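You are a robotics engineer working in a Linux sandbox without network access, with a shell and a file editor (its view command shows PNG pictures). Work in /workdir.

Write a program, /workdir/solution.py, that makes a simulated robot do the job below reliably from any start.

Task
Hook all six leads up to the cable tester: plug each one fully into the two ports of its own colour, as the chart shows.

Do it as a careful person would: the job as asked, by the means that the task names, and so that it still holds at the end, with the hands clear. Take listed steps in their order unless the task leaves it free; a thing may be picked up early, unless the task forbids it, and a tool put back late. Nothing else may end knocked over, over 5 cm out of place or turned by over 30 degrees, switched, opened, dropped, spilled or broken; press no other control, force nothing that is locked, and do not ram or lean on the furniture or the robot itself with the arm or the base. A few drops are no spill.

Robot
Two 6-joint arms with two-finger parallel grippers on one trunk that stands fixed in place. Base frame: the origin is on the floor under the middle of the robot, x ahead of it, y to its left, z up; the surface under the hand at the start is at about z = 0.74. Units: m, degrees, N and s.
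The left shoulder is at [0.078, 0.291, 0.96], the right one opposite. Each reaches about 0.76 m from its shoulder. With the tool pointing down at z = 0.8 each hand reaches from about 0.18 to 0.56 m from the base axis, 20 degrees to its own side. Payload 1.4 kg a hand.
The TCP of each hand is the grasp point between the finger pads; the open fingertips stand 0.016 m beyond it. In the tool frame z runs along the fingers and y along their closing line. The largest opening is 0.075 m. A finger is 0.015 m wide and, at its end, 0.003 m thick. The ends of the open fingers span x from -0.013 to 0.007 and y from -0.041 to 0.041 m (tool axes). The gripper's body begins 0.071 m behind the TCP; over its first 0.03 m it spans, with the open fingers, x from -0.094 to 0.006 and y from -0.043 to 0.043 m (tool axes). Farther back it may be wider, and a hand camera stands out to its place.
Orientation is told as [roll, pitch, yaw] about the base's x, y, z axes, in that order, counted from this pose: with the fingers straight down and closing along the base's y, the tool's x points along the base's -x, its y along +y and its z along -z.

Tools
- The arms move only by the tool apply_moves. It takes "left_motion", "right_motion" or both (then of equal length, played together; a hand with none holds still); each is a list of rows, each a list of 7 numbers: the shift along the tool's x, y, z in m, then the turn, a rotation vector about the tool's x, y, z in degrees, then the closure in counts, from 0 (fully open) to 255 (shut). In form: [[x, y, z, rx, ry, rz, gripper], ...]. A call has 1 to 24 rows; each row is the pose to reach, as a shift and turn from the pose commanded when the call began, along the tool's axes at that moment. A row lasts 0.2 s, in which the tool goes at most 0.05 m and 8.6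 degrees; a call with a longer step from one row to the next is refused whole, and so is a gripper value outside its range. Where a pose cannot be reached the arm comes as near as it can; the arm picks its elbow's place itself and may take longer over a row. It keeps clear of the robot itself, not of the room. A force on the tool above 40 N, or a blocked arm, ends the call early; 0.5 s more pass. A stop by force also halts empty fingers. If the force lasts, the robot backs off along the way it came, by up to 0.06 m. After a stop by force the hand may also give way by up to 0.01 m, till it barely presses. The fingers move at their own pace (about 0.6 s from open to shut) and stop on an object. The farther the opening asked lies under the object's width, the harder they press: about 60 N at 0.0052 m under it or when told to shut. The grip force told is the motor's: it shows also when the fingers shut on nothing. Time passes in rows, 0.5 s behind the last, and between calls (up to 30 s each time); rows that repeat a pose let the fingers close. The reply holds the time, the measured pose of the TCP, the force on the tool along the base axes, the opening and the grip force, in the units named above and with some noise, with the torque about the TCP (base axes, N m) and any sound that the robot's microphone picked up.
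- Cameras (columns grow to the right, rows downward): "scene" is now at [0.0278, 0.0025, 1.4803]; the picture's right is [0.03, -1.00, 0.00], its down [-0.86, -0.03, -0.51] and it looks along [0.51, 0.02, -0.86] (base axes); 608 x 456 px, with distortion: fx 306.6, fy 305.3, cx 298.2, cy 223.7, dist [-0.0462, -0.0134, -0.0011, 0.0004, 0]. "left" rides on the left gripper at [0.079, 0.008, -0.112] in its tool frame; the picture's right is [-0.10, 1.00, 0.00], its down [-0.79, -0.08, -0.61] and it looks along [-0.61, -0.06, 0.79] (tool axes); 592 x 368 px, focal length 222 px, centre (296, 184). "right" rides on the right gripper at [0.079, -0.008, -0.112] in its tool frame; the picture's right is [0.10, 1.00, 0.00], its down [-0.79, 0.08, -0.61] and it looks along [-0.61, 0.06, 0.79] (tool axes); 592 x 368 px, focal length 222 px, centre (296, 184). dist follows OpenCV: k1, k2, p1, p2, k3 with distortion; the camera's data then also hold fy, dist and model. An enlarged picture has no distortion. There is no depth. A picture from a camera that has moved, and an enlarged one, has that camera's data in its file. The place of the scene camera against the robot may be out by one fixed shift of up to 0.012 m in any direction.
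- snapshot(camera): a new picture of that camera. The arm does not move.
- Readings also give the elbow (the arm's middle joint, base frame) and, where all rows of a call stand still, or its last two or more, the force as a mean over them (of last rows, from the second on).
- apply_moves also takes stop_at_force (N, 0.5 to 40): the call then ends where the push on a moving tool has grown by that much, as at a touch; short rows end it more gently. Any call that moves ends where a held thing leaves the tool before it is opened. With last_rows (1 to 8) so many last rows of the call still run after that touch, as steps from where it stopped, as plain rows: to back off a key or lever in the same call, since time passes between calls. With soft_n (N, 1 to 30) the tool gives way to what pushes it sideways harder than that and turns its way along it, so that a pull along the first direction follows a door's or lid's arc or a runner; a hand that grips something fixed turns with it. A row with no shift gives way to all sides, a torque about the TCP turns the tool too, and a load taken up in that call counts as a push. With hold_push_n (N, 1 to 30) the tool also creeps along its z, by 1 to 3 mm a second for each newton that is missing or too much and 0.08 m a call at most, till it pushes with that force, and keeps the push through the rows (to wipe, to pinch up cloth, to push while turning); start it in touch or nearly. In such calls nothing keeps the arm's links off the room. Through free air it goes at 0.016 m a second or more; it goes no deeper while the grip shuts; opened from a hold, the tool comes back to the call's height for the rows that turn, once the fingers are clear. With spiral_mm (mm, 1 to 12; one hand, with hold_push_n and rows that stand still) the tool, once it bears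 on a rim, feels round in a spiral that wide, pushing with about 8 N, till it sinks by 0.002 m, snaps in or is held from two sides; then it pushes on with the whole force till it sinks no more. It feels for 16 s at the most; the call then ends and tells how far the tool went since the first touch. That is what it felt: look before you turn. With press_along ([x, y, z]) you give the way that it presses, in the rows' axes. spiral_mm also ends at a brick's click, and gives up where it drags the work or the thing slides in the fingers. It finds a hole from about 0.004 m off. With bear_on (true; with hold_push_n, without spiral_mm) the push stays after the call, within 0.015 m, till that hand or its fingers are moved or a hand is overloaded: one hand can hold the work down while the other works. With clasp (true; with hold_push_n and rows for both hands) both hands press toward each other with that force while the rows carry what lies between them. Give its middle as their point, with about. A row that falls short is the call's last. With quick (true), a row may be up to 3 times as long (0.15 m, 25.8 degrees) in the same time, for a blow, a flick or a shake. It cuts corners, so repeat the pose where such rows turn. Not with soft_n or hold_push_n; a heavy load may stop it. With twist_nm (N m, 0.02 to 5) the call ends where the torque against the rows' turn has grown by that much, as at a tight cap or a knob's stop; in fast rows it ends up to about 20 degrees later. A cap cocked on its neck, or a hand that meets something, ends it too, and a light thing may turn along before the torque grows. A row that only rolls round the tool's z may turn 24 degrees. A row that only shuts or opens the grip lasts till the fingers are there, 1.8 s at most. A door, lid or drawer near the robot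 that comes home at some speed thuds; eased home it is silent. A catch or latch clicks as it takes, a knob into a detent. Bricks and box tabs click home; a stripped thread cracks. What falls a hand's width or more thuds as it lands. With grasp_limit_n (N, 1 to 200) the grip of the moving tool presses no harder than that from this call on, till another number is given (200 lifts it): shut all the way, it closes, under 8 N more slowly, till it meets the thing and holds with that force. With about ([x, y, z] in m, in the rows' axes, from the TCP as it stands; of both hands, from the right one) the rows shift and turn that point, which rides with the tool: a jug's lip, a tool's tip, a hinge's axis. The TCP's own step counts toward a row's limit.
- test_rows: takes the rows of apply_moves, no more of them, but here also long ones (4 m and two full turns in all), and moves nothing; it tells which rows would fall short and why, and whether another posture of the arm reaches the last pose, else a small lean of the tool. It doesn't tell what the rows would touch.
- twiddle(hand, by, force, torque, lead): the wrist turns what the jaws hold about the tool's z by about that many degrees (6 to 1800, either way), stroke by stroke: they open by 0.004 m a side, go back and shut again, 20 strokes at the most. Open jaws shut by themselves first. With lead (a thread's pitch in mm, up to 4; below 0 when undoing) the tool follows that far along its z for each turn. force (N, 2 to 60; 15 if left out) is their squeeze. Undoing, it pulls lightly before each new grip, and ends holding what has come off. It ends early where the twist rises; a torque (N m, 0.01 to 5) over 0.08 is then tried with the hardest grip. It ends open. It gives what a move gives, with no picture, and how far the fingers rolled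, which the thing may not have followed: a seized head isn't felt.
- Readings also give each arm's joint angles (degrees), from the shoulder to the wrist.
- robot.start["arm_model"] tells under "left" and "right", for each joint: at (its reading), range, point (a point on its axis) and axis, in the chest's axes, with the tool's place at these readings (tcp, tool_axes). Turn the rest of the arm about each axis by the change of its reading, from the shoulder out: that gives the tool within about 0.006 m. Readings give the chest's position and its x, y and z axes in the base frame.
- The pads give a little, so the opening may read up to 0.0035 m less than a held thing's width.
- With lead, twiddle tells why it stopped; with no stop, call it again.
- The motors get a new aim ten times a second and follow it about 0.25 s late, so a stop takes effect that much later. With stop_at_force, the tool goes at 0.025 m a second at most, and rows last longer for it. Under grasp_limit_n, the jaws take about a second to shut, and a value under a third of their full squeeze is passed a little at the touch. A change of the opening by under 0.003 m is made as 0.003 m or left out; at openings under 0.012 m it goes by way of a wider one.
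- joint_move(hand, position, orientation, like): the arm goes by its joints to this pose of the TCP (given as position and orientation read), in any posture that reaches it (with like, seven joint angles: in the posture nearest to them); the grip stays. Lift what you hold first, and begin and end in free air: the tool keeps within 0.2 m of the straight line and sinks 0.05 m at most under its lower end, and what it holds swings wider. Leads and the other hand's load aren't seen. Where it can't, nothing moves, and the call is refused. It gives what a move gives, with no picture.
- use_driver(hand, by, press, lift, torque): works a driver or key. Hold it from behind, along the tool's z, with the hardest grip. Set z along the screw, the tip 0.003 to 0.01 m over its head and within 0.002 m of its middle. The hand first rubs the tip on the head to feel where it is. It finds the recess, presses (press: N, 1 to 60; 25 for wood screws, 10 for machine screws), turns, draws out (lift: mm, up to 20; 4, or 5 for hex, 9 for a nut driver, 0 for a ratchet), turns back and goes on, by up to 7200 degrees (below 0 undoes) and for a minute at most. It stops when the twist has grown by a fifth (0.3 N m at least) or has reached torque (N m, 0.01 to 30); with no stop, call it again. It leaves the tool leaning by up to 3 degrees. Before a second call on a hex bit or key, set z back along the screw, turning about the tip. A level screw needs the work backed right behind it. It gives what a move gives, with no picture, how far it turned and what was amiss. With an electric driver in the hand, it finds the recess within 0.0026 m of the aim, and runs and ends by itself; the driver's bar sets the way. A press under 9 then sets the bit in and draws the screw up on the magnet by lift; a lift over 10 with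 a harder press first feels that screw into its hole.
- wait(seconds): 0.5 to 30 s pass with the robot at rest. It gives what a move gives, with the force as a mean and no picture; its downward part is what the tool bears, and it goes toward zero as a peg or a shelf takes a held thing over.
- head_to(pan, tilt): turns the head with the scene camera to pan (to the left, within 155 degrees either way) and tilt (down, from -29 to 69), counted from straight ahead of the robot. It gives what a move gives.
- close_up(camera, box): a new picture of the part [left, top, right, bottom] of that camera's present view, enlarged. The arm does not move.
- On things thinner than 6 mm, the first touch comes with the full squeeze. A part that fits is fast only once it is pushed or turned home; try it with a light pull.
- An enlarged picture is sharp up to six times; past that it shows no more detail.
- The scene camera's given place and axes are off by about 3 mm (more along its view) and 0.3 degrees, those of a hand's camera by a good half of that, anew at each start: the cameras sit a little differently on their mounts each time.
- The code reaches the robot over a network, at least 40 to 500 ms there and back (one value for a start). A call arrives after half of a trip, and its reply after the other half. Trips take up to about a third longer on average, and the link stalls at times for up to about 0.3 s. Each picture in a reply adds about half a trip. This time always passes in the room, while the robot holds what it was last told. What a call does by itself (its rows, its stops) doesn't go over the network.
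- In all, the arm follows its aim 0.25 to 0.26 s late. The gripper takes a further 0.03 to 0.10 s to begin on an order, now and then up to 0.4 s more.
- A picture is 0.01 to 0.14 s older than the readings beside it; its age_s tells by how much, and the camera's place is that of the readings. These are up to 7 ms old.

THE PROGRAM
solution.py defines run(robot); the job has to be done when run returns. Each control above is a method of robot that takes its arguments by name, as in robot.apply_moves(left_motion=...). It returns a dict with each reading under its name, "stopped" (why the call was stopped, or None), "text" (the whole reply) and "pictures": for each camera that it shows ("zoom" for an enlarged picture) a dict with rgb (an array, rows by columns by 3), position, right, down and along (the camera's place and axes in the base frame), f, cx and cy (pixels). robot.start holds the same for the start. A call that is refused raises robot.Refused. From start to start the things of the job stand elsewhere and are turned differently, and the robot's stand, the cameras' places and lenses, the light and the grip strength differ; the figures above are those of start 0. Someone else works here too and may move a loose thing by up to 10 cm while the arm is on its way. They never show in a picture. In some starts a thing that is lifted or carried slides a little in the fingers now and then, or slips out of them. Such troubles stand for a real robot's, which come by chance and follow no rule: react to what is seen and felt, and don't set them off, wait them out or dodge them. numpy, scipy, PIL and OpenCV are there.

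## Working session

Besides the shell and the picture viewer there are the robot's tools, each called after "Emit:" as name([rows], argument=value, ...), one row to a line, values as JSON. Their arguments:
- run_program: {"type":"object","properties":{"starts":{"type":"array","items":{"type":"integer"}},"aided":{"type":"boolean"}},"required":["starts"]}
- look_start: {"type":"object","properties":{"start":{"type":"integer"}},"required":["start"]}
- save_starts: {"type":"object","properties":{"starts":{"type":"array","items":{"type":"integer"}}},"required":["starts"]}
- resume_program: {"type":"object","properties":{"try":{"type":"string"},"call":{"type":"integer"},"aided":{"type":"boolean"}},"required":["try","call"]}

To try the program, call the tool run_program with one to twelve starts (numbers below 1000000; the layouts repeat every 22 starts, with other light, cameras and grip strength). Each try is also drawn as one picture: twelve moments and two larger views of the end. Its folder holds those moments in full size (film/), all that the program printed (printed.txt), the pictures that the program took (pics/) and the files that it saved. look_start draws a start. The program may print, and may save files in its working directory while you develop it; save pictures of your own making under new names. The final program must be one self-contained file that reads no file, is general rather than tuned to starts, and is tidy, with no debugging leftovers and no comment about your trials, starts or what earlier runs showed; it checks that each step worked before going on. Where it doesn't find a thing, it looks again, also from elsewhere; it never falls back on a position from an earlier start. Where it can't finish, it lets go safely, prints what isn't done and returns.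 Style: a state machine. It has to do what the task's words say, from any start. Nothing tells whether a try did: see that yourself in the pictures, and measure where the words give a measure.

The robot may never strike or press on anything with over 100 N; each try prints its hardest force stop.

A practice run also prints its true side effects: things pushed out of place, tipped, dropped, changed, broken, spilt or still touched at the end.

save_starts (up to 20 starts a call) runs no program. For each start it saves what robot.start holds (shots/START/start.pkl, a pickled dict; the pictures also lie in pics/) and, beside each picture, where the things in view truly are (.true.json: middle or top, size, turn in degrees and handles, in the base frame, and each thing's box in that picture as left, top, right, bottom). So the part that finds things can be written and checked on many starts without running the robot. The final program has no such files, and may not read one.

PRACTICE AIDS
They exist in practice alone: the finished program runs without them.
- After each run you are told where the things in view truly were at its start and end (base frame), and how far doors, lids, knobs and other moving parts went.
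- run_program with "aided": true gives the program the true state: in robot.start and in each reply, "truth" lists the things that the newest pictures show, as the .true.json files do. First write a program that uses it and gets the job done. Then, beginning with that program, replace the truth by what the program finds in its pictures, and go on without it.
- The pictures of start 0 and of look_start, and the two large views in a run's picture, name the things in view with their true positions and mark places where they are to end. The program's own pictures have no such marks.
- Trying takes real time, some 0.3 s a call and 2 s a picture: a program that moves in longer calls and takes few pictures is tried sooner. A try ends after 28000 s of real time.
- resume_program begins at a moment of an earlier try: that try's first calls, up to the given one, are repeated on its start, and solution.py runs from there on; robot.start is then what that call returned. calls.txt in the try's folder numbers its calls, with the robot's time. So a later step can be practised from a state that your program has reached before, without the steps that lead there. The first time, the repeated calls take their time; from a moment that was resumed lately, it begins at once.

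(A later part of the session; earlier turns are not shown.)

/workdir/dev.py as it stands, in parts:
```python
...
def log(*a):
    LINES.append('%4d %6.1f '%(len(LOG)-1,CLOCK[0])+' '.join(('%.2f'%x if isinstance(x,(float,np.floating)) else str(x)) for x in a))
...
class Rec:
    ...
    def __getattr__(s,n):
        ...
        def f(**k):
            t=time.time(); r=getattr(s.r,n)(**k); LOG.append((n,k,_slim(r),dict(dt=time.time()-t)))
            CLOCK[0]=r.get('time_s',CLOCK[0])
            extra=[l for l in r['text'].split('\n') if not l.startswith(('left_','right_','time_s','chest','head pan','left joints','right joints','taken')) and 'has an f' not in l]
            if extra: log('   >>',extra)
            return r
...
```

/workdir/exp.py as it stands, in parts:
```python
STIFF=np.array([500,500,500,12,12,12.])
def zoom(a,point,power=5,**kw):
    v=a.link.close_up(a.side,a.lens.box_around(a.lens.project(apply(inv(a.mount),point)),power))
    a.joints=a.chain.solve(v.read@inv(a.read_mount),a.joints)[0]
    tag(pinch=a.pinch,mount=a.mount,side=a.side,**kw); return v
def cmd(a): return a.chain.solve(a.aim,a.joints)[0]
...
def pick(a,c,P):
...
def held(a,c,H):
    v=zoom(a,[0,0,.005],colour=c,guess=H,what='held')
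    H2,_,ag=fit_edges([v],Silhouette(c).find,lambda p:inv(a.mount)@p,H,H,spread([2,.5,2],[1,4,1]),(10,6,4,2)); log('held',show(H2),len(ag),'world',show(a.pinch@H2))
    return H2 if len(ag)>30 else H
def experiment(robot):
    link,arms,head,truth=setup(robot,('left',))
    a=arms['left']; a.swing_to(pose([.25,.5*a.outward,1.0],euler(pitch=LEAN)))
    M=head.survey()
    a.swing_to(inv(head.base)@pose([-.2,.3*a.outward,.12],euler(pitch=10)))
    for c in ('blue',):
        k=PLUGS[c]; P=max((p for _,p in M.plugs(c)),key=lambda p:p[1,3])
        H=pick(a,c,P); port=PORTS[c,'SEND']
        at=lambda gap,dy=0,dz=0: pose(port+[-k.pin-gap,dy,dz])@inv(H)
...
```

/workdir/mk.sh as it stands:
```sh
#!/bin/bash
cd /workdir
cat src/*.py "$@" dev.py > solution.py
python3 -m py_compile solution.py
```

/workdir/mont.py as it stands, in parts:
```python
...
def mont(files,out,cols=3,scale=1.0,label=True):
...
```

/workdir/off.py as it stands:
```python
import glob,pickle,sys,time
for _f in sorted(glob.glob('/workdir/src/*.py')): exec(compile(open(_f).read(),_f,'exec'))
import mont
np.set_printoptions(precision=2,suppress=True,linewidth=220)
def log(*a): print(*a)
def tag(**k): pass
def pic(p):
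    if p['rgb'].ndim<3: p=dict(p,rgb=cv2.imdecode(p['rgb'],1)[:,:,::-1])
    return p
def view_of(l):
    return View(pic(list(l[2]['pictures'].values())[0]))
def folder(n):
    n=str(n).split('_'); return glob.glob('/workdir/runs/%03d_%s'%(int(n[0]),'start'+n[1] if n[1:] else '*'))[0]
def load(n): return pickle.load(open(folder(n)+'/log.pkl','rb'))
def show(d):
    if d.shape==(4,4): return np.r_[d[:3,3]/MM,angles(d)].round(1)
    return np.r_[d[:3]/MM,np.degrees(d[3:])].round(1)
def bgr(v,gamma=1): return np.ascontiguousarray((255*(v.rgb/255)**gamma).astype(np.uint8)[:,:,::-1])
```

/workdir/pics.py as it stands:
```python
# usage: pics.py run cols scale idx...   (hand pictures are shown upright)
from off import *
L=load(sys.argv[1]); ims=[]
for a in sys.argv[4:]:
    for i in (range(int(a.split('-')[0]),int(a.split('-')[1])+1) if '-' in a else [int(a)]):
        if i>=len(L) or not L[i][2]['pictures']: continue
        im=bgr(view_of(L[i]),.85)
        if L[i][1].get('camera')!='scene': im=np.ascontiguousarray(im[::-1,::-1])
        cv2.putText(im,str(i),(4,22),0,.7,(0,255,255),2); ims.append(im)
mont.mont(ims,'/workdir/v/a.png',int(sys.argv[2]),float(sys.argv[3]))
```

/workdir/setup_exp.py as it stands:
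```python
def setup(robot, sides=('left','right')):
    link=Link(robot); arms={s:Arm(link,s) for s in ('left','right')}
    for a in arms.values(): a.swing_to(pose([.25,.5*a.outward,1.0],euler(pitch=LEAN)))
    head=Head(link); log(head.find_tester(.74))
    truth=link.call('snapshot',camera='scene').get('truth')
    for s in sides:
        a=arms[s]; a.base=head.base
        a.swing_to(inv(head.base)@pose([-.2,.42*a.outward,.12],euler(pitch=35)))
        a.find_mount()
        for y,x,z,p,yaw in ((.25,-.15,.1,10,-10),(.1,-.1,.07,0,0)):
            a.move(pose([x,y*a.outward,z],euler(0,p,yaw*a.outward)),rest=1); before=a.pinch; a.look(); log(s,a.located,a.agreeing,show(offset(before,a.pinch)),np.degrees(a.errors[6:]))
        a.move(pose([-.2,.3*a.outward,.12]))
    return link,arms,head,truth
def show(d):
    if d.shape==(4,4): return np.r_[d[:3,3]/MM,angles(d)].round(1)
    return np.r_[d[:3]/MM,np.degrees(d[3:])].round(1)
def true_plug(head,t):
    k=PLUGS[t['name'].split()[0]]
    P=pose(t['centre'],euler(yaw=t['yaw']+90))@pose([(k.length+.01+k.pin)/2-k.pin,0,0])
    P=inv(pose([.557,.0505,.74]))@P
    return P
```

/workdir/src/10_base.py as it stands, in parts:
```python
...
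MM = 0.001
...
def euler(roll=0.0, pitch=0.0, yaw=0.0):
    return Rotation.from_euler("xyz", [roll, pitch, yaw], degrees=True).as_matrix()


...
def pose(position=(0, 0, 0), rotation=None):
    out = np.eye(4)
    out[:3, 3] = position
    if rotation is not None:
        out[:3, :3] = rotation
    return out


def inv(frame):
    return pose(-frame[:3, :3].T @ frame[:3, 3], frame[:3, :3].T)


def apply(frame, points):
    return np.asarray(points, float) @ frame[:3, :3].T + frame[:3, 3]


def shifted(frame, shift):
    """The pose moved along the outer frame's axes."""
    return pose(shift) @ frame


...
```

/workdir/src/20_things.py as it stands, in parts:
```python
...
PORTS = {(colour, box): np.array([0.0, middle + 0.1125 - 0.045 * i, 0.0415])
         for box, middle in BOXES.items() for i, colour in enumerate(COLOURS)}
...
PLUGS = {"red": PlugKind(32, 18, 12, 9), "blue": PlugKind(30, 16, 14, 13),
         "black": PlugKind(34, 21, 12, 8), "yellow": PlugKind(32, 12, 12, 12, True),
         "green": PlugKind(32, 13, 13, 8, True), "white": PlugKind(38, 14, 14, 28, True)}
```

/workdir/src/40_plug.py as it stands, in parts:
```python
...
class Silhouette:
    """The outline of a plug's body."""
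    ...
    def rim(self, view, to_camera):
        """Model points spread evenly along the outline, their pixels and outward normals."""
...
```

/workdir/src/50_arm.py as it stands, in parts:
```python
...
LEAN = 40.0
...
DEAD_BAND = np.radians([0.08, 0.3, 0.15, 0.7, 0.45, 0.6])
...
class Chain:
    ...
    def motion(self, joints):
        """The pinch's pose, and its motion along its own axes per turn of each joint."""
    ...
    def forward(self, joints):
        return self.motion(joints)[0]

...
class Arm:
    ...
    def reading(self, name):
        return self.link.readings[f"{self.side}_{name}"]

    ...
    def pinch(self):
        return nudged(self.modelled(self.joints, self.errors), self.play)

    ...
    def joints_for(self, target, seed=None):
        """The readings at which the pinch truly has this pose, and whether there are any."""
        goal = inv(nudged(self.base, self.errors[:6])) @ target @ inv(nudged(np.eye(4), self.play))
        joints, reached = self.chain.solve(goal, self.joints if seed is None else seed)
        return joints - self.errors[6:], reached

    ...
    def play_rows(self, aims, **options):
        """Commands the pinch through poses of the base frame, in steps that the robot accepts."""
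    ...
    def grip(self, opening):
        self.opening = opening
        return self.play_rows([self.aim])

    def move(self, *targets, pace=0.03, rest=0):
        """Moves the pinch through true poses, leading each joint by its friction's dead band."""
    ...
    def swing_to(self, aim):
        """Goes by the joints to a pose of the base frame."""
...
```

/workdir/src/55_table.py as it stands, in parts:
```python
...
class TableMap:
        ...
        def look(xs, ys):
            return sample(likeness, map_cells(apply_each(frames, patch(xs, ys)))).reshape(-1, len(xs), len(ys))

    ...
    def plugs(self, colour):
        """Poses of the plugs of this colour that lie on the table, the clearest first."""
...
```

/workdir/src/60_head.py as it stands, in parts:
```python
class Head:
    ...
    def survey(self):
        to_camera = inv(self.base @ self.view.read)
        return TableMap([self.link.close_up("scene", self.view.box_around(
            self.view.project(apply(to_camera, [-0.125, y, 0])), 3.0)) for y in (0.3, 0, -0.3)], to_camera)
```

```bash
cd /workdir && cat runs/010_*/log.txt | cut -c1-200
```

```text
   5    2.5 tester [0.56 0.05 0.74] [0.04 0.18 0.04] 528
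   5    2.5 True
   8    4.2 mount left [-0.6  0.2 -1.3  0.   0.   0. ] 101 104
  10    6.5 left True 440 [ 4.  -1.8  8.4 -1.  -2.9  2. ] [-0.47 -0.69 -0.19 -1.64 -0.34  1.99]
  12    9.0 left True 473 [-2.   0.6  1.1 -0.1 -0.2  0. ] [-0.11 -0.58  0.18 -2.11 -0.09  2.3 ]
  21   17.4 sight blue [ 2.8 -0.3 -2.6  0.1  0.1 -2. ] 81
  23   20.3 shut pinch [-83.8 192.   -1.    0.2  -0.1 -20.6] lag [-0.16  0.25 -0.15 -0.5  -0.54 -0.53] F [-2.1, 0.1, 3.4] [0.09, 0.11, 0.05] 0.0151
  24   20.3 held guess [18.1  0.   5.   0.   0.3  0. ]
  25   20.3 held [16.3  0.   6.1  0.   0.8  0. ] 41 world [-68.6 185.4   5.5   0.2   0.7 -20.8]
  28   22.4 held [16.9 -0.1  6.1 -0.5  0.1 -0.1] 49 world [-37.3 240.   41.3  -0.9  -0.4  -0.6]
  30   24.1 tip [-4.97  0.25 -0.88]
  32   25.2 miss [ 0.03  0.15 -0.43  0.13 -0.02 -0.3 ] lag [ 0.06  0.31 -0.37  0.84  0.59 -0.34] tip [-3.33 -0.32 -1.34] [-3.54  0.44 -1.2 ]
  34   26.4 miss [ 0.06 -0.16  0.15 -0.29 -0.01 -0.28] lag [ 0.02  0.15 -0.29  0.67  0.4  -0.63] tip [-4.44  0.03 -1.37] [-5.05  1.13 -2.37]
  36   27.5 miss [ 0.04 -0.13 -0.12 -0.2  -0.2   0.02] lag [-0.02 -0.32  0.05 -0.44  0.2  -0.6 ] tip [-2.04 -0.5   0.58] [-2.73  0.44  0.35]
  38   28.6 miss [-0.03  0.    0.12 -0.15 -0.19  0.17] lag [-0.02 -0.31 -0.02 -0.58 -0.46 -0.38] tip [-2.49 -0.02  0.33] [-2.71  0.04  0.35]
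  39   28.6 held [16.4  0.   6.7  0.1 -0.8  0. ] 50 world [-16.3 242.6  42.4   0.8  -0.9   0. ]
  40   29.9 push -1.0 0.0 pinch [-31.6 242.4  35.7   0.4  -0.2  -0.1] lag [-0.01 -0.1  -0.05 -0.46 -0.38  0.31] F [-1.9, 0.2, 0.3] [0.05, 0.0, 0.01] 0.0151
  41   29.9      tip [-1.71 -0.24  0.42] seen [-2.04 -1.41  0.91]
  43   31.3 push 1.0 0.0 pinch [-29.3 242.7  37.4   0.4  -0.2  -0.1] lag [ 0.08  0.11  0.1  -0.83 -0.22  0.38] F [-5.8, 0.4, 0.8] [0.06, -0.03, -0.01] 0.0151
  44   31.3      tip [0.58 0.02 2.14] seen [ 0.57 -1.62  3.22]
  46   32.7 push 3.0 0.0 pinch [-28.4 242.8  36.5   0.4  -0.1  -0.1] lag [ 0.05  0.12 -0.14 -0.7  -0.35  0.35] F [-5.9, 1.6, 1.4] [-0.02, -0.05, 0.0] 0.0151
  47   32.7      tip [1.48 0.17 1.19] seen [ 1.27 -1.09  2.15]
  49   33.9 push 5.0 0.0 pinch [-27.9 243.2  36.    0.5   0.2  -0.1] lag [ 0.09  0.18 -0.21 -0.98 -0.33  0.4 ] F [-5.8, -0.2, 0.5] [0.03, -0.06, -0.05] 0.0151
  50   33.9      tip [2.06 0.57 0.48] seen [ 1.93 -0.77  1.3 ]
  52   35.2 push 7.0 3.0 pinch [-25.6 243.2  35.7   0.5   0.1  -0. ] lag [ 0.04  0.08 -0.42 -3.95 -0.53  0.35] F [-3.2, 1.0, -1.2] [-0.02, 0.1, -0.01] 0.0151
  53   35.2      tip [4.28 0.52 0.29] seen [ 3.39 -0.38  0.05]
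  55   36.5 push 9.0 6.0 pinch [-21.6 242.7  36.2   0.6  -0.3  -0. ] lag [-0.04 -0.11 -0.45 -6.7  -0.68  0.36] F [-8.0, 0.1, -2.2] [0.03, 0.21, 0.03] 0.0151
  56   36.5      tip [ 8.24 -0.01  0.94] seen [ 6.46 -0.33  0.19]
  58   37.8 push 10.0 9.0 pinch [-19.  242.8  36.6   0.5  -0.7  -0. ] lag [ 0.   -0.24 -0.58 -9.41 -0.72  0.38] F [-13.0, 1.4, -1.0] [0.02, 0.12, -0.02] 0.0151
  59   37.8      tip [10.88  0.18  1.57] seen [ 8.17 -0.33  0.14]
  61   39.0 push 11.0 12.0 pinch [-18.3 243.2  37.2   0.5  -0.9  -0. ] lag [  0.07  -0.08  -1.05 -12.28  -0.75   0.42] F [-11.1, 1.2, -3.6] [0.06, 0.34, 0.02] 0.0151
  62   39.0      tip [11.5   0.59  2.32] seen [ 8.27 -0.34  0.16]
  64   40.3    >> ['heard: snap']
  64   40.3 push 12.0 15.0 pinch [-13.5 242.9  37.8   0.3  -1.5  -0.1] lag [  0.11  -0.49  -0.77 -14.94  -0.64   0.37] F [-14.1, 0.0, -5.6] [0.05, 0.43, 0.03] 0.0151
  65   40.3      tip [16.27  0.23  3.22] seen [12.25 -0.35  0.27]
  67   41.5 push 13.0 15.0 pinch [-12.  242.7  38.    0.3  -1.7  -0.2] lag [  0.11  -0.47  -0.88 -14.63  -0.58   0.43] F [-17.6, 1.3, -6.2] [0.01, 0.26, 0.05] 0.0151
  68   41.5      tip [17.69 -0.03  3.48] seen [13.56 -0.37  0.34]
  70   42.8 push 14.0 15.0 pinch [-11.9 242.7  37.9   0.3  -1.5  -0.2] lag [  0.1   -0.42  -0.89 -14.89  -0.59   0.43] F [-19.2, 0.3, -2.9] [0.01, 0.15, 0.06] 0.0151
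  71   42.8      tip [17.87 -0.03  3.24] seen [13.57 -0.39  0.29]
  73   44.1 push 14.0 18.0 pinch [-11.6 242.7  38.2   0.3  -1.7  -0.2] lag [  0.11  -0.4   -1.18 -17.79  -0.65   0.43] F [-11.6, 0.9, -2.8] [0.04, 0.48, 0.01] 0.0151
  74   44.1      tip [18.09 -0.03  3.69] seen [13.63 -0.4   0.31]
  76   45.4 push 14.0 22.0 pinch [-10.3 243.4  38.6   0.4  -1.9  -0. ] lag [  0.16  -0.58  -1.2  -21.88  -0.88   0.39] F [-23.7, 0.6, -0.1] [0.07, 0.48, 0.04] 0.0151
  77   45.4      tip [19.41  0.78  4.15] seen [13.61 -0.41  0.35]
  79   47.1 push 14.0 26.0 pinch [-14.8 244.8  35.8   0.4  -0.8   0.1] lag [  0.34  -0.67  -1.45 -27.16  -0.93   0.4 ] F [-5.7, 0.4, -0.6] [0.01, -0.01, 0.09] 0.0151
  80   47.1      tip [15.02  2.29  0.79] seen [13.54 -0.37  0.16]
  82   48.4 push 14.0 30.0 pinch [-14.  243.9  36.1   0.5  -1.   -0. ] lag [  0.21  -0.76  -1.61 -31.19  -1.08   0.45] F [-9.6, 0.3, 0.3] [0.02, 0.17, 0.06] 0.0151
  83   48.4      tip [15.84  1.3   1.25] seen [13.56 -0.41  0.23]
  85   50.0 push 13.0 15.0 pinch [-18.9 244.9  33.8   0.3  -0.2   0.2] lag [  0.35  -0.44  -1.2  -15.86  -0.63   0.34] F [7.7, -1.6, -4.7] [0.04, -0.02, -0.01] 0.0151
  86   50.0      tip [10.97  2.41 -1.5 ] seen [13.02 -0.36  0.15]
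  88   51.5    >> ['heard: pop']
  88   51.5 push 13.0 5.0 pinch [-93.9 248.3   7.8   0.7  16.4   0.4] lag [  0.62   0.56  -2.12 -21.2   -0.27   0.37] F [-2.2, -1.0, 0.5] [-0.02, -0.06, 0.05] 0.0151
  89   51.5      tip [-63.51   5.82 -36.28] seen [-63.08   3.5  -35.17]
  91   52.8 push 13.0 0.0 pinch [-107.3  247.8    4.7    0.9   19.3    0.4] lag [  0.43   0.57  -1.88 -18.81  -0.37   0.32] F [0.2, -0.6, 2.6] [-0.05, -0.13, 0.02] 0.0151
  92   52.8      tip [-77.01   5.38 -40.89] seen [-74.77   4.13 -38.91]
  94   54.2 open pinch [-120.   248.1    2.9    0.9   22.1    0.5] lag [  0.49   0.64  -2.04 -21.42  -0.26   0.31] F [0.4, 0.0, 1.4] [-0.06, -0.06, 0.01] 0.0241
```

```bash
cd /workdir && python3 - <<'E'
s=open('exp.py').read()
s=s[:s.index('def experiment')].replace("STIFF=np.array([500,500,500,12,12,12.])","STIFF=np.array([350,350,350,12,12,12.])")
s+='''
def insert(a,c,H,box):
    k=PLUGS[c]; port=PORTS[c,box]
    at=lambda depth,dy=0,dz=0: pose(port+[-k.pin+depth,dy,dz])@inv(H)
    tip=lambda: (apply(a.pinch@H,[k.pin,0,0])-port)*1000
    up=a.pinch; up[2,3]=.09
    a.move(up,shifted(at(-.02),[0,0,.055]),at(-.015)); a.look(); H=held(a,c,H)
    def aim(target,force):
        goal=a.joints_for(target)[0]; J=a.chain.motion(goal)[1]
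        f=H[:3,0]*force; tau=J.T@np.r_[f,np.cross(H[:3,3],f)]
        return a.chain.forward(goal+base+tau/STIFF)
    def peek(n):
        t=tip(); er,do,pl=a.errors.copy(),a.doubt.copy(),a.play; a.look(); s=tip(); log('  ',n,'tip',t,'seen',s,'F',a.reading('force'),a.agreeing); zoom(a,[0,0,.005],colour=c,guess=H,what='push'); a.errors,a.doubt,a.play=er,do,pl
        return s
    for attempt in range(4):
        a.move(at(-.004,0,.001),pace=.005,rest=1); a.look(); log('tip',tip())
        for i in range(3):
            if np.abs(tip()[1:]-[0,.7]).max()<1.1: break
            goal=a.joints_for(at(-.003,0,.0007))[0]; miss=goal-a.joints; lag=cmd(a)-a.joints
            new=np.where(miss*lag>0,lag+miss,np.clip(lag+2.5*miss,-DEAD_BAND-abs(miss),DEAD_BAND+abs(miss)))
            a.play_rows([a.chain.forward(a.joints+new)]*2); a.look(); log(' fix tip',tip())
        base=cmd(a)-a.joints
        a.play_rows([aim(at(d*MM,0,z*MM),f) for d,z,f in ((-1.5,.7,0),(0,.7,0),(1.5,.5,0),(3,0,0),(4,0,.5),(4.5,0,1),(4.5,0,1))]); s=peek('enter')
        if s[0]>2 and np.abs(s[1:]).max()<1.5: break
        a.move(at(-.008),pace=.005)
    else: return False
    for top in (18,28):
        ds=np.linspace(.005,k.pin-.002,int((k.pin-.005)/.004)+2)
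        r=a.play_rows([aim(at(d),3) for d in ds]+[aim(at(k.pin-.001),f) for f in np.linspace(6,top,5)]+[aim(at(k.pin),f) for f in (top,top,top*.66,top*.33,1)])
        s=peek('push %d'%top)
        if 'snap' in r['text'] or 'click' in r['text']: break
    a.grip(k.width+.008); a.move(shifted(a.pinch,[-.004,0,.05])); a.look(); zoom(a,[0,0,-.04],3)
    return True
def park(a): a.swing_to(pose([.25,.5*a.outward,1.0],euler(pitch=LEAN)))
def experiment(robot):
    link,arms,head,truth=setup(robot)
    for a in arms.values(): park(a)
    for side,c,box in (('left','white','SEND'),('left','blue','SEND'),('left','yellow','SEND'),('right','red','RETURN'),('right','green','RETURN'),('right','black','RETURN'),('right','white','RETURN'),('left','red','SEND')):
        a=arms[side]; M=head.survey(); ps=[(s,p) for s,p in M.plugs(c) if apply(p,PLUGS[c].middle)[0]<-.03]; log('=====',c,box,[(round(s,2),show(p)) for s,p in ps])
        P=max((p for _,p in ps[:2]),key=lambda p:p[1,3]*a.outward)
        a.swing_to(inv(head.base)@pose([-.15,.25*a.outward,.13],euler(pitch=10)))
        H=pick(a,c,P)
        if not insert(a,c,H,box): a.move(pose([-.1,a.pinch[1,3],.005])); a.grip(.035)
        a.move(pose([-.1,a.pinch[1,3],.14])); park(a)
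    head.survey()
'''
open('exp.py','w').write(s)
E
./mk.sh setup_exp.py exp.py
```

```text
(no output)
```

Emit:
run_program(starts=[0], aided=true)

```text
start 0: the program ran to its end; ended at 243 s after 294 calls; force stops 0; side effects: none; picture: runs/011_start0/film.png
truly, at the start (base frame, m): white lead middle [0.341, 0.076, 0.743]; white plug middle [0.49, 0.124, 0.747], turned -81.0 degrees; white plug middle [0.501, 0.073, 0.747], turned -87.0 degrees; yellow lead middle [0.359, 0.368, 0.742]; yellow plug middle [0.507, 0.377, 0.746], turned -97.0 degrees; yellow plug middle [0.501, 0.326, 0.746], turned -97.0 degrees; green lead middle [0.34, -0.122, 0.743]; green plug middle [0.485, -0.103, 0.746], turned -93.0 degrees; green plug middle [0.48, -0.154, 0.746], turned -96.0 degrees; blue lead middle [0.329, 0.268, 0.742]; blue plug middle [0.473, 0.241, 0.747], turned -111.0 degrees; blue plug middle [0.455, 0.192, 0.747], turned -111.0 degrees; red lead middle [0.324, 0.037, 0.743]; red plug middle [0.467, 0.021, 0.746], turned -109.0 degrees; red plug middle [0.457, -0.03, 0.746], turned -104.0 degrees; black lead middle [0.324, -0.186, 0.743]
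truly, at the end (base frame, m): white lead middle [0.419, -0.063, 0.766]; white plug middle [0.527, 0.111, 0.78], turned -88.0 degrees; white plug middle [0.547, -0.238, 0.782], turned -90.0 degrees; yellow lead middle [0.403, 0.269, 0.752]; yellow plug middle [0.542, 0.202, 0.782], turned -90.0 degrees; yellow plug middle [0.511, 0.32, 0.746], turned -52.0 degrees; green lead middle [0.378, -0.157, 0.75]; green plug middle [0.495, -0.103, 0.747], turned -97.0 degrees; green plug middle [0.54, -0.193, 0.782], turned -90.0 degrees; blue lead middle [0.368, 0.278, 0.75]; blue plug middle [0.542, 0.292, 0.782], turned -90.0 degrees; blue plug middle [0.458, 0.19, 0.747], turned -104.0 degrees; red lead middle [0.433, -0.087, 0.758]; red plug middle [0.537, -0.005, 0.746], turned -31.0 degrees; red plug middle [0.538, -0.013, 0.782], turned -89.0 degrees; black lead middle [0.393, -0.119, 0.751]
Traceback (most recent call last):
  File "solution.py", line 846, in run
    try: _main(Rec(robot))
         ~~~~~^^^^^^^^^^^^
  File "solution.py", line 817, in experiment
    P=max((p for _,p in ps[:2]),key=lambda p:p[1,3]*a.outward)
ValueError: max() iterable argument is empty

real 341 cpu 8
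```

```bash
cd /workdir && cat runs/011_*/log.txt | cut -c1-170
```

```text
   5    2.5 tester [0.56 0.05 0.74] [0.04 0.18 0.04] 528
   5    2.5 True
   8    4.2 mount left [-0.6  0.2 -1.3  0.   0.   0. ] 101 104
  10    6.5 left True 446 [ 4.3 -1.7  8.8 -0.9 -2.9  2.1] [-0.48 -0.7  -0.2  -1.61 -0.33  2.  ]
  12    9.0 left True 474 [-1.5  1.4  1.1 -0.  -0.2  0.1] [-0.24 -0.76  0.47 -2.24 -0.18  2.27]
  15   12.4 mount right [-1.8 -0.3 -1.  -0.   0.   0.1] 85 104
  17   14.8 right True 367 [ 5.9 -6.  -0.9 -0.8  1.3  0.6] [-0.29  0.41 -0.44  1.1   0.15 -1.16]
  19   17.2 right True 464 [ 1.7 -3.5  0.1 -0.6  0.1  0.1] [-1.34  0.34  0.32  0.67 -0.46 -1.98]
  25   22.6 ===== white SEND [(np.float32(0.7), array([-53.6,  75.7,   7. ,   0. ,  -0. ,   8.5])), (np.float32(0.68), array([-39.5,  23.5,   7. ,   0. ,  -0. ,   3. ]))]
  29   27.2 sight white [-1.7  0.7 -1.3 -0.3  0.9 -0.2] 75
  31   30.1 shut pinch [-75.4  74.   -0.9   0.1   0.    8.2] lag [-0.07  0.26 -0.23 -0.28  0.48 -0.43] F [-2.7, 0.7, 4.4] [-0.04, 0.14, 0.0] 0.0126
  32   30.1 held guess [20.9  0.   6.1  0.   0.8  0. ]
  33   30.1 held [21.8 -0.6  7.  -0.2 -1.1 -0.9] 38 world [-54.3  75.3   6.5  -0.2  -1.    7.2]
  36   32.5 held [21.7 -0.6  7.8 -0.4 -2.3 -0.8] 31 world [-45.1  63.   40.3   0.2  -0.8   0.1]
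  38   34.3 tip [-4.89 -0.76 -0.28]
  40   36.4    enter tip [ 0.55  1.61 -3.36] seen [ 0.21  1.27 -3.72] F [-1.8, -1.2, 1.7] 373
  44   38.9 tip [-3.81  1.09  0.13]
  46   41.0    enter tip [ 0.83  1.62 -2.45] seen [ 0.21  1.47 -2.83] F [-6.0, 1.4, 0.8] 372
  50   43.4 tip [-4.63  0.61 -0.27]
  52   45.6    enter tip [ 0.66  1.7  -2.22] seen [ 0.23  1.91 -2.41] F [-1.2, -0.6, 2.7] 372
  56   48.0 tip [-5.04  1.14 -0.19]
  58   49.1  fix tip [-1.95 -1.28  1.44]
  60   50.2  fix tip [-3.58  0.08 -0.4 ]
  62   52.3    enter tip [ 2.4  -0.16  0.35] seen [ 2.21 -0.62  0.9 ] F [-4.1, -1.4, 4.7] 375
  65   56.6    push 18 tip [ 9.89  0.21 -9.37] seen [ 8.53 -0.91 -9.35] F [-11.6, 0.4, 8.7] 349
  67   60.1    >> ['stops so far: 1', 'stopped in row 14 (left hand): the arm was blocked; the commanded pose is now the measured one']
  67   60.1 STOPPED stopped in row 14 (left hand): the arm was blocked; the commanded pose is now the measured one
  68   60.1    push 28 tip [13.02 -0.11 -4.66] seen [10.65 -0.84 -6.86] F [-3.9, -0.6, 1.2] 350
  70   62.2    >> ['stops so far: 1']
  71   63.2    >> ['stops so far: 1']
  74   64.9    >> ['stops so far: 1']
  75   66.4    >> ['stops so far: 1']
  78   66.4 ===== blue SEND [(np.float32(0.82), array([-69.2, 186.8,   7. ,   0. ,  -0. , -18.5])), (np.float32(0.82), array([-87. , 137.7,   7. ,   0. ,  -0. , -18.5]))]
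  79   68.4    >> ['stops so far: 1']
  80   70.4    >> ['stops so far: 1']
  82   70.4 sight blue [ 2.7 -0.4 -2.4  0.   0.1 -2. ] 79
  83   72.2    >> ['stops so far: 1']
  84   73.2    >> ['stops so far: 1']
  84   73.2 shut pinch [-84.  192.5  -1.3   0.1   0.1 -20.2] lag [-0.16  0.16  0.02 -0.74 -0.78 -0.77] F [-3.6, 0.0, 3.6] [0.01, 0.06, 0.03] 0.0151
  85   73.2 held guess [18.1  0.   5.6  0.   0.   0. ]
  86   73.2 held [18.1  0.1  7.2 -0.1  0.2  0.1] 55 world [-66.6 186.2   6.2   0.    0.3 -20.2]
  87   75.9    >> ['stops so far: 1']
  89   75.9 held [18.3  0.1  6.9 -0.3  0.3  0.1] 49 world [-32.5 241.2  38.8  -0.4   0.8  -0.6]
  90   77.8    >> ['stops so far: 1']
  91   77.8 tip [-4.39  0.86  0.32]
  92   80.1    >> ['stops so far: 1']
  93   80.1    enter tip [ 2.99  0.06 -0.34] seen [ 2.44  0.53 -0.35] F [-5.9, -0.8, 3.2] 219
  95   83.7    >> ['heard: snap', 'stops so far: 1']
  96   83.7    push 18 tip [13.94  0.21 -0.09] seen [12.91  0.23 -0.18] F [-7.4, -0.2, 4.5] 226
  98   85.0    >> ['stops so far: 1']
  99   86.0    >> ['stops so far: 1']
 102   87.7    >> ['stops so far: 1']
 103   89.0    >> ['stops so far: 1']
 106   89.0 ===== yellow SEND [(np.float32(0.9), array([-41.3, 274.1,   6. ,   0. ,  -0. ,  -4. ])), (np.float32(0.89), array([-36. , 325.7,   6. ,   0. ,  -0. ,  -4.5]))
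 107   90.9    >> ['stops so far: 1']
 108   93.2    >> ['stops so far: 1']
 110   93.2 sight yellow [ 3.9 -0.3 -1.4 -0.1  1.3 -2.5] 77
 111   95.0    >> ['stops so far: 1']
 112   96.0    >> ['stops so far: 1']
 112   96.0 shut pinch [-50.1 327.6   1.    0.1  -0.1  -7.2] lag [-0.09  0.25 -0.   -0.65 -0.38 -0.4 ] F [-3.7, -0.8, 2.1] [-0.04, 0.09, 0.01] 0.0101
 113   96.0 held guess [17.9  0.   3.4  0.   1.3  0. ]
 114   96.0 held [18.6 -0.1  4.3  0.1  0.5 -0.3] 44 world [-31.6 324.3   5.4   0.2   0.5  -7.5]
 115   99.1    >> ['stops so far: 1']
 117   99.1 held [19.2 -0.1  4.1 -0.1  0.3 -0.1] 48 world [-30.1 151.3  39.5  -0.1   0.2  -0.7]
 118  100.8    >> ['stops so far: 1']
 119  100.8 tip [-5.48  0.2   0.3 ]
 120  102.9    >> ['stops so far: 1']
 121  102.9    enter tip [ 3.92  0.34 -0.91] seen [ 3.46  0.11 -0.73] F [-4.9, 0.0, 3.8] 267
 123  106.4    >> ['heard: snap', 'stops so far: 1']
 124  106.4    push 18 tip [14.88  0.17 -0.15] seen [14.05  0.05 -0.47] F [-2.0, -1.6, 3.3] 249
 126  107.6    >> ['stops so far: 1']
 127  108.6    >> ['stops so far: 1']
 130  110.3    >> ['stops so far: 1']
 131  111.7    >> ['stops so far: 1']
 134  111.7 ===== red RETURN [(np.float32(0.92), array([-82.2, -83.8,   6. ,   0. ,  -0. , -13. ])), (np.float32(0.87), array([-72.5, -33.8,   6. ,   0. ,  -0. , -17. ]))
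 135  113.9    >> ['stops so far: 1']
 136  116.5    >> ['stops so far: 1']
 138  116.5 sight red [ 2.8 -0.2 -2.   0.  -0.3 -1.4] 67
 139  118.4    >> ['stops so far: 1']
 140  119.4    >> ['stops so far: 1']
 140  119.4 shut pinch [-98.  -78.7  -0.3   0.6  -0.1 -14.4] lag [-0.11  0.5  -0.55 -0.1   0.65  0.38] F [-3.8, -3.2, 2.9] [0.02, 0.06, -0.01] 0.0169
 141  119.4 held guess [20.5  0.   3.9  0.  -0.3  0. ]
 142  119.4 held [19.1 -0.1  5.  -0.8  0.2 -0.1] 56 world [-80.3 -82.2   5.1  -0.2   0.2 -14.3]
 143  121.9    >> ['stops so far: 1']
 145  121.9 held [20.3  0.1  4.6 -0.3 -0.2  0.1] 54 world [-26.6 -61.7  40.5   0.2  -0.1   0.1]
 146  123.5    >> ['stops so far: 1']
 147  123.5 tip [-4.92  0.65  0.81]
 148  125.7    >> ['stops so far: 1']
 149  125.7    enter tip [ 3.35 -1.05 -1.07] seen [ 2.84 -0.64 -0.63] F [-7.2, -3.2, 2.3] 307
 151  129.2    >> ['heard: snap', 'stops so far: 1']
 152  129.2    push 18 tip [11.27 -0.41 -0.56] seen [10.76  0.   -0.55] F [-5.9, -3.9, -1.0] 289
 154  130.5    >> ['stops so far: 1']
 155  131.5    >> ['stops so far: 1']
 158  133.4    >> ['stops so far: 1']
 159  135.1    >> ['stops so far: 1']
 162  135.1 ===== green RETURN [(np.float32(0.87), array([ -51.8, -153.8,    6.5,    0. ,   -0. ,   -3. ])), (np.float32(0.85), array([ -58.8, -205.1,    6.5,    0. ,   -
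 163  137.2    >> ['stops so far: 1']
 164  139.2    >> ['stops so far: 1']
 166  139.2 sight green [ 2.7  0.1 -1.8  0.1  0.8  0.2] 67
 167  141.1    >> ['stops so far: 1']
 168  142.1    >> ['stops so far: 1']
 168  142.1 shut pinch [ -76.6 -202.7   -1.1    0.1    0.2   -5. ] lag [-0.15  0.28 -0.06 -0.62  0.04 -0.54] F [-0.9, 0.5, 2.7] [0.0, 0.01, -0.03] 0.0115
 169  142.1 held guess [20.6  0.   5.1  0.   0.6  0. ]
 170  142.1 held [20.1  0.3  5.8 -0.   0.1  0.8] 49 world [ -56.4 -202.5    5.4    0.1    0.4   -4.1]
 171  144.6    >> ['stops so far: 1']
 173  144.6 held [20.5  0.2  5.7  0.1  0.1  0.6] 56 world [ -25.2 -244.9   39.5    0.2    0.3   -0.2]
 174  146.2    >> ['stops so far: 1']
 175  146.2 tip [-4.43 -2.96  0.04]
 176  147.4    >> ['stops so far: 1']
 177  147.4  fix tip [-3.4  -2.66  0.33]
 178  148.7    >> ['stops so far: 1']
 179  148.7  fix tip [-4.33  0.29 -0.49]
 180  149.8    >> ['stops so far: 1']
 181  149.8  fix tip [-4.21  0.43 -0.5 ]
 182  152.0    >> ['stops so far: 1']
 183  152.0    enter tip [ 2.73 -0.29 -0.79] seen [ 1.94  1.78 -0.21] F [-4.1, -1.2, 1.4] 226
 185  153.4    >> ['stops so far: 1']
 186  154.6    >> ['stops so far: 1']
 187  154.6 tip [-2.83  1.77  2.55]
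 188  155.7    >> ['stops so far: 1']
 189  155.7  fix tip [-3.43  0.59  0.07]
 190  157.9    >> ['stops so far: 1']
 191  157.9    enter tip [ 2.21 -0.83 -0.37] seen [ 1.86 -0.22 -0.34] F [-1.6, 0.2, 1.5] 226
 193  159.4    >> ['stops so far: 1']
 194  160.6    >> ['stops so far: 1']
 195  160.6 tip [-4.74 -1.04 -0.28]
 196  162.7    >> ['stops so far: 1']
 197  162.7    enter tip [ 2.86 -1.21 -0.47] seen [ 1.91 -0.57 -0.23] F [-6.1, -0.4, 1.5] 226
 199  164.2    >> ['stops so far: 1']
 200  165.2    >> ['stops so far: 1']
 201  165.2 tip [-5.99 -2.03 -0.08]
 202  166.3    >> ['stops so far: 1']
 203  166.3  fix tip [ 1.05 -0.75  3.29]
 204  167.5    >> ['stops so far: 1']
 205  167.5  fix tip [-2.04  0.2   1.18]
 206  169.6    >> ['stops so far: 1']
 207  169.6    enter tip [ 3.14 -1.15 -0.71] seen [ 2.01  1.21 -0.56] F [-5.0, -1.3, 1.5] 223
 209  172.9    >> ['stops so far: 1']
 210  172.9    push 18 tip [ 7.26 -1.06 -0.37] seen [ 6.62  0.31 -0.39] F [-4.8, -1.2, 1.0] 228
 212  175.6    >> ['heard: snap', 'stops so far: 2', 'stopped in row 10 (right hand): the arm was blocked; the commanded pose is now the measured one']
 212  175.6 STOPPED stopped in row 10 (right hand): the arm was blocked; the commanded pose is now the measured one
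 213  175.6    push 28 tip [13.19 -2.75  2.96] seen [10.39  0.28  0.63] F [-1.5, 0.8, -0.8] 228
 215  176.7    >> ['stops so far: 2']
 216  177.9    >> ['stops so far: 2']
 219  179.6    >> ['stops so far: 2']
 220  181.1    >> ['stops so far: 2']
 223  181.1 ===== black RETURN [(np.float32(0.9), array([ -98.5, -332. ,    6. ,    0. ,   -0. ,  -30. ])), (np.float32(0.89), array([ -73.3, -285.7,    6. ,    0. ,   -0
 224  183.2    >> ['stops so far: 2']
 225  185.6    >> ['stops so far: 2']
 227  185.6 sight black [ 2.1  0.1 -1.5  0.1 -0.7  1.4] 75
 228  187.5    >> ['stops so far: 2']
 229  188.5    >> ['stops so far: 2']
 229  188.5 shut pinch [-114.4 -324.1   -0.7   -0.3    0.   -28. ] lag [-0.09  0.33 -0.08 -0.46 -0.33  0.07] F [-0.8, 0.9, 2.0] [-0.03, 0.06, -0.04] 0.0202
 230  188.5 held guess [19.5  0.   4.7  0.  -0.7  0. ]
 231  188.5 held [20.1  0.   5.3  0.6 -0.9 -0.4] 62 world [ -96.4 -333.6    5.2    0.3   -0.8  -28.4]
 232  191.9    >> ['stops so far: 2']
 234  191.9 held [19.8 -0.1  5.4  0.6 -1.  -0.4] 50 world [ -25.  -154.3   39.9   -0.5    0.3    0.2]
 235  193.6    >> ['stops so far: 2']
 236  193.6 tip [-3.82  0.7   1.12]
 237  195.8    >> ['stops so far: 2']
 238  195.8    enter tip [ 2.08 -0.94 -0.34] seen [ 1.85 -0.83 -0.27] F [-1.3, -1.0, 3.8] 253
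 240  197.2    >> ['stops so far: 2']
 241  198.4    >> ['stops so far: 2']
 242  198.4 tip [-4.89 -1.32 -0.22]
 243  199.5    >> ['stops so far: 2']
 244  199.5  fix tip [-2.86 -0.34  1.33]
 245  201.8    >> ['stops so far: 2']
 246  201.8    enter tip [ 3.33 -0.42 -0.91] seen [ 2.68  0.27 -0.32] F [-7.6, -1.6, 4.0] 253
 248  205.1    >> ['heard: snap', 'stops so far: 2']
 249  205.1    push 18 tip [10.48 -0.25  0.3 ] seen [ 9.72  0.03 -0.19] F [-5.4, -1.4, -1.1] 248
 251  206.4    >> ['stops so far: 2']
 252  207.4    >> ['stops so far: 2']
 255  209.1    >> ['stops so far: 2']
 256  210.7    >> ['stops so far: 2']
 259  210.7 ===== white RETURN [(np.float32(0.69), array([-24.9,  26.1,   7. ,   0. ,  -0. ,   7. ]))]
 260  213.0    >> ['stops so far: 2']
 261  216.4    >> ['stops so far: 2']
 263  216.4 sight white [-2.6  0.4 -1.3 -0.2  0.8 -0.3] 83
 264  218.3    >> ['stops so far: 2']
 265  219.3    >> ['stops so far: 2']
 265  219.3 shut pinch [-47.3  24.2   0.1   0.2  -0.1   6.6] lag [ 0.02  0.44 -0.26 -0.35  0.47  0.41] F [0.2, -0.5, 2.3] [-0.08, 0.05, 0.04] 0.0126
 266  219.3 held guess [18.6  0.   5.   0.   0.7  0. ]
 267  219.3 held [19.2  0.1  5.3  0.  -0.1  0.1] 54 world [-26.8  24.9   6.    0.3   0.    6.7]
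 268  223.4    >> ['stops so far: 2']
 270  223.4 held [19.5  0.1  5.1 -0.   0.2  0.1] 37 world [ -44.6 -285.6   39.6   -0.     0.5   -0. ]
 271  225.1    >> ['stops so far: 2']
 272  225.1 tip [-5.19  3.25  0.42]
 273  226.3    >> ['stops so far: 2']
 274  226.3  fix tip [-4.71  1.17  0.23]
 275  227.5    >> ['stops so far: 2']
 276  227.5  fix tip [-1.79  0.16  0.52]
 277  229.6    >> ['stops so far: 2']
 278  229.6    enter tip [ 4.91  1.13 -0.62] seen [ 4.97  0.32 -0.38] F [-3.6, -0.3, 0.5] 195
 280  233.9    >> ['stops so far: 2']
 281  233.9    push 18 tip [26.53 -0.19 -1.32] seen [26.3   0.2  -1.16] F [-3.1, -0.3, 5.4] 190
 283  237.7    >> ['heard: snap', 'stops so far: 3', 'stopped in row 14 (right hand): the arm was blocked; the commanded pose is now the measured one']
 283  237.7 STOPPED stopped in row 14 (right hand): the arm was blocked; the commanded pose is now the measured one
 284  237.7    push 28 tip [31.9  -0.72  2.71] seen [30.89  0.08  1.14] F [-0.9, 0.7, -2.5] 186
 286  238.9    >> ['stops so far: 3']
 287  240.0    >> ['stops so far: 3']
 290  241.6    >> ['stops so far: 3']
 291  243.0    >> ['stops so far: 3']
 294  243.0 ===== red SEND []
 294  243.0 Traceback (most recent call last):
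  File "solution.py", line 846, in run
    try: _main(Rec(robot))
         ~~~~~^^^^^^^^^^^^
  File "solution.py", line 817, in experiment
    P=max((p for _,p in ps[:2]),key=lambda p:p[1,3]*a.outward)
ValueError: max() iterable argument is empty
```

```bash
cd /workdir && sed -i "s/'right joints','taken'))/'right joints','taken','stops so far'))/" dev.py && python3 pics.py 11 3 0.9 220-223 257-259 292-294
```

```text
(no output)
```

View /workdir/v/a.png

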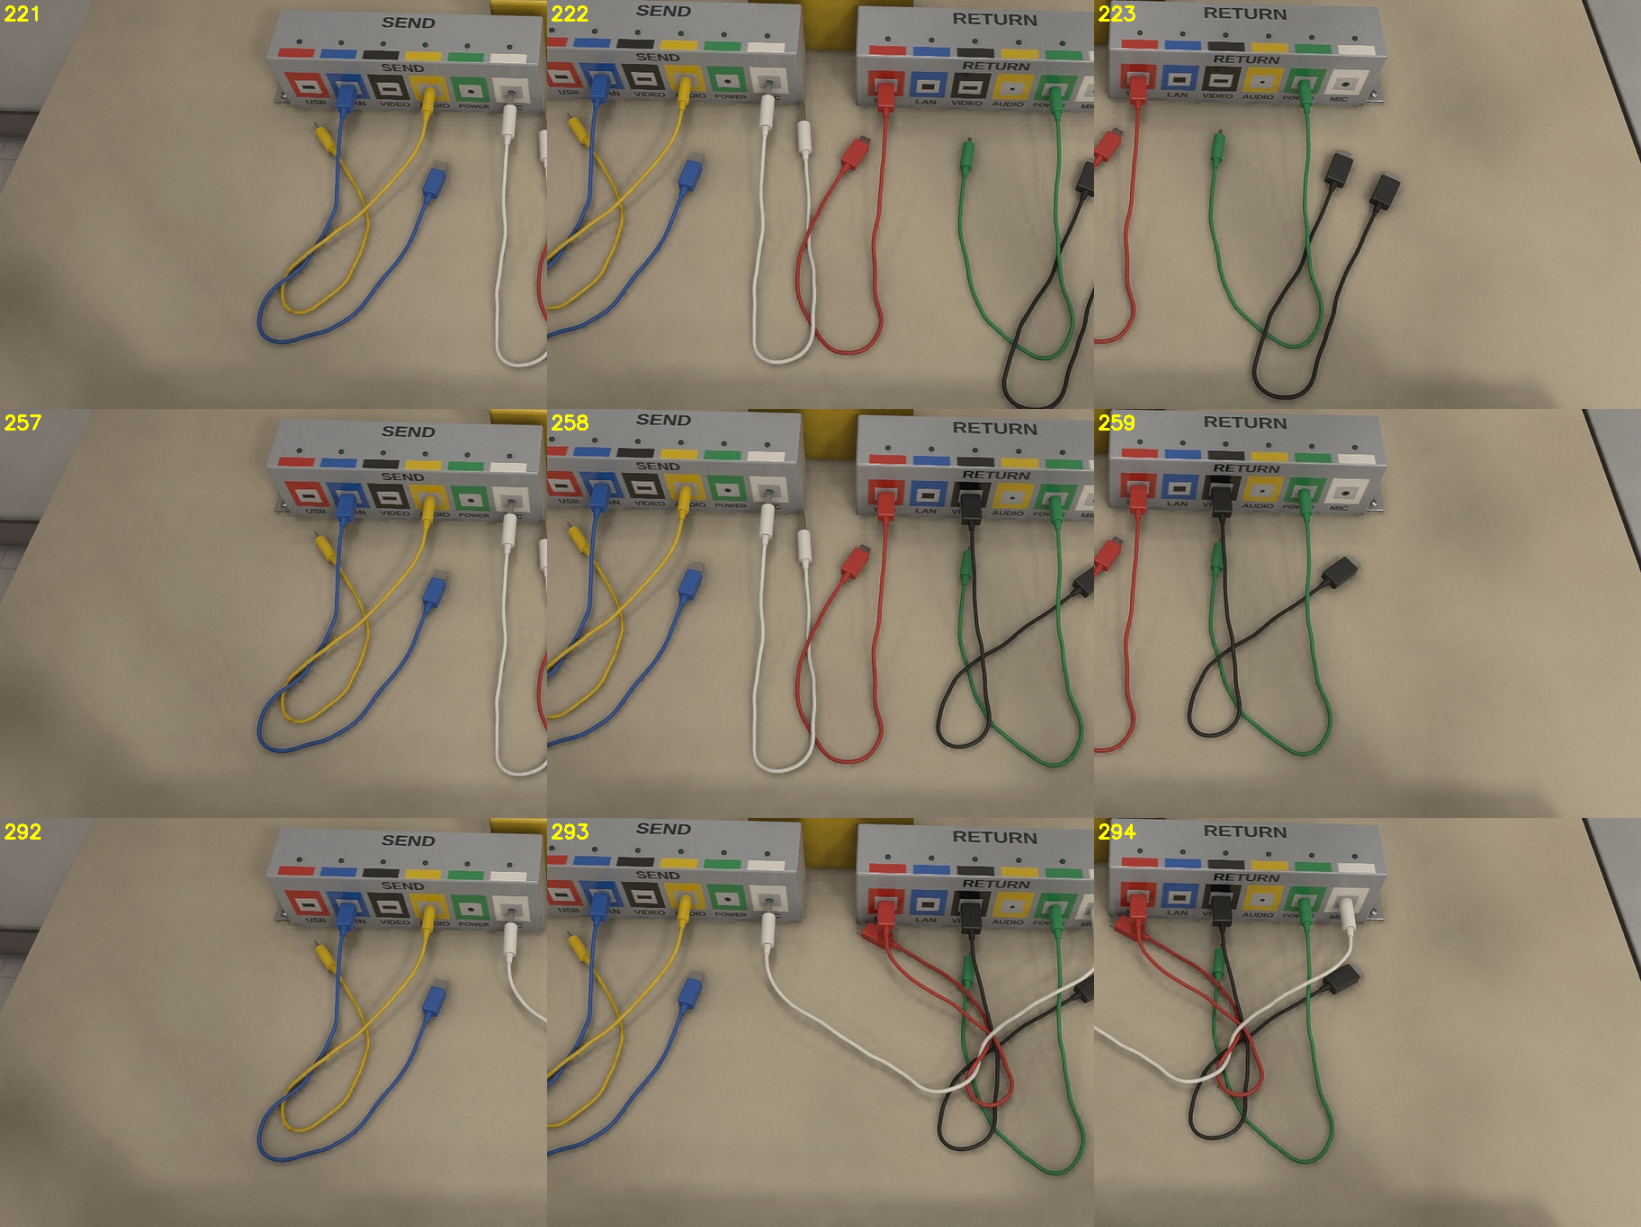

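```bash
cd /workdir && cat > t4.py <<'E'
from off import *
L=load(sys.argv[1]); ims=[]
for i in map(int,sys.argv[2:]):
    l=L[i]; v=view_of(l); m=l[3]['mount']; H=l[3].get('fit',l[3]['guess']); S=Silhouette(l[3]['colour'])
    im=bgr(v,.7)
    for p in S.rim(v,inv(m)@H)[1][::2]: cv2.circle(im,tuple(p.round().astype(int)),1,(255,0,255),-1)
    im=np.ascontiguousarray(im[::-1,::-1][30:-30,135:-135]); cv2.putText(im,str(i),(4,22),0,.7,(0,255,255),2); ims.append(im)
mont.mont(ims,'v/a.png',5,1)
E
python3 t4.py 11 29 33 41 63 66 122 184 214 227 234 247 250 279 282 285
```

```text
(no output)
```

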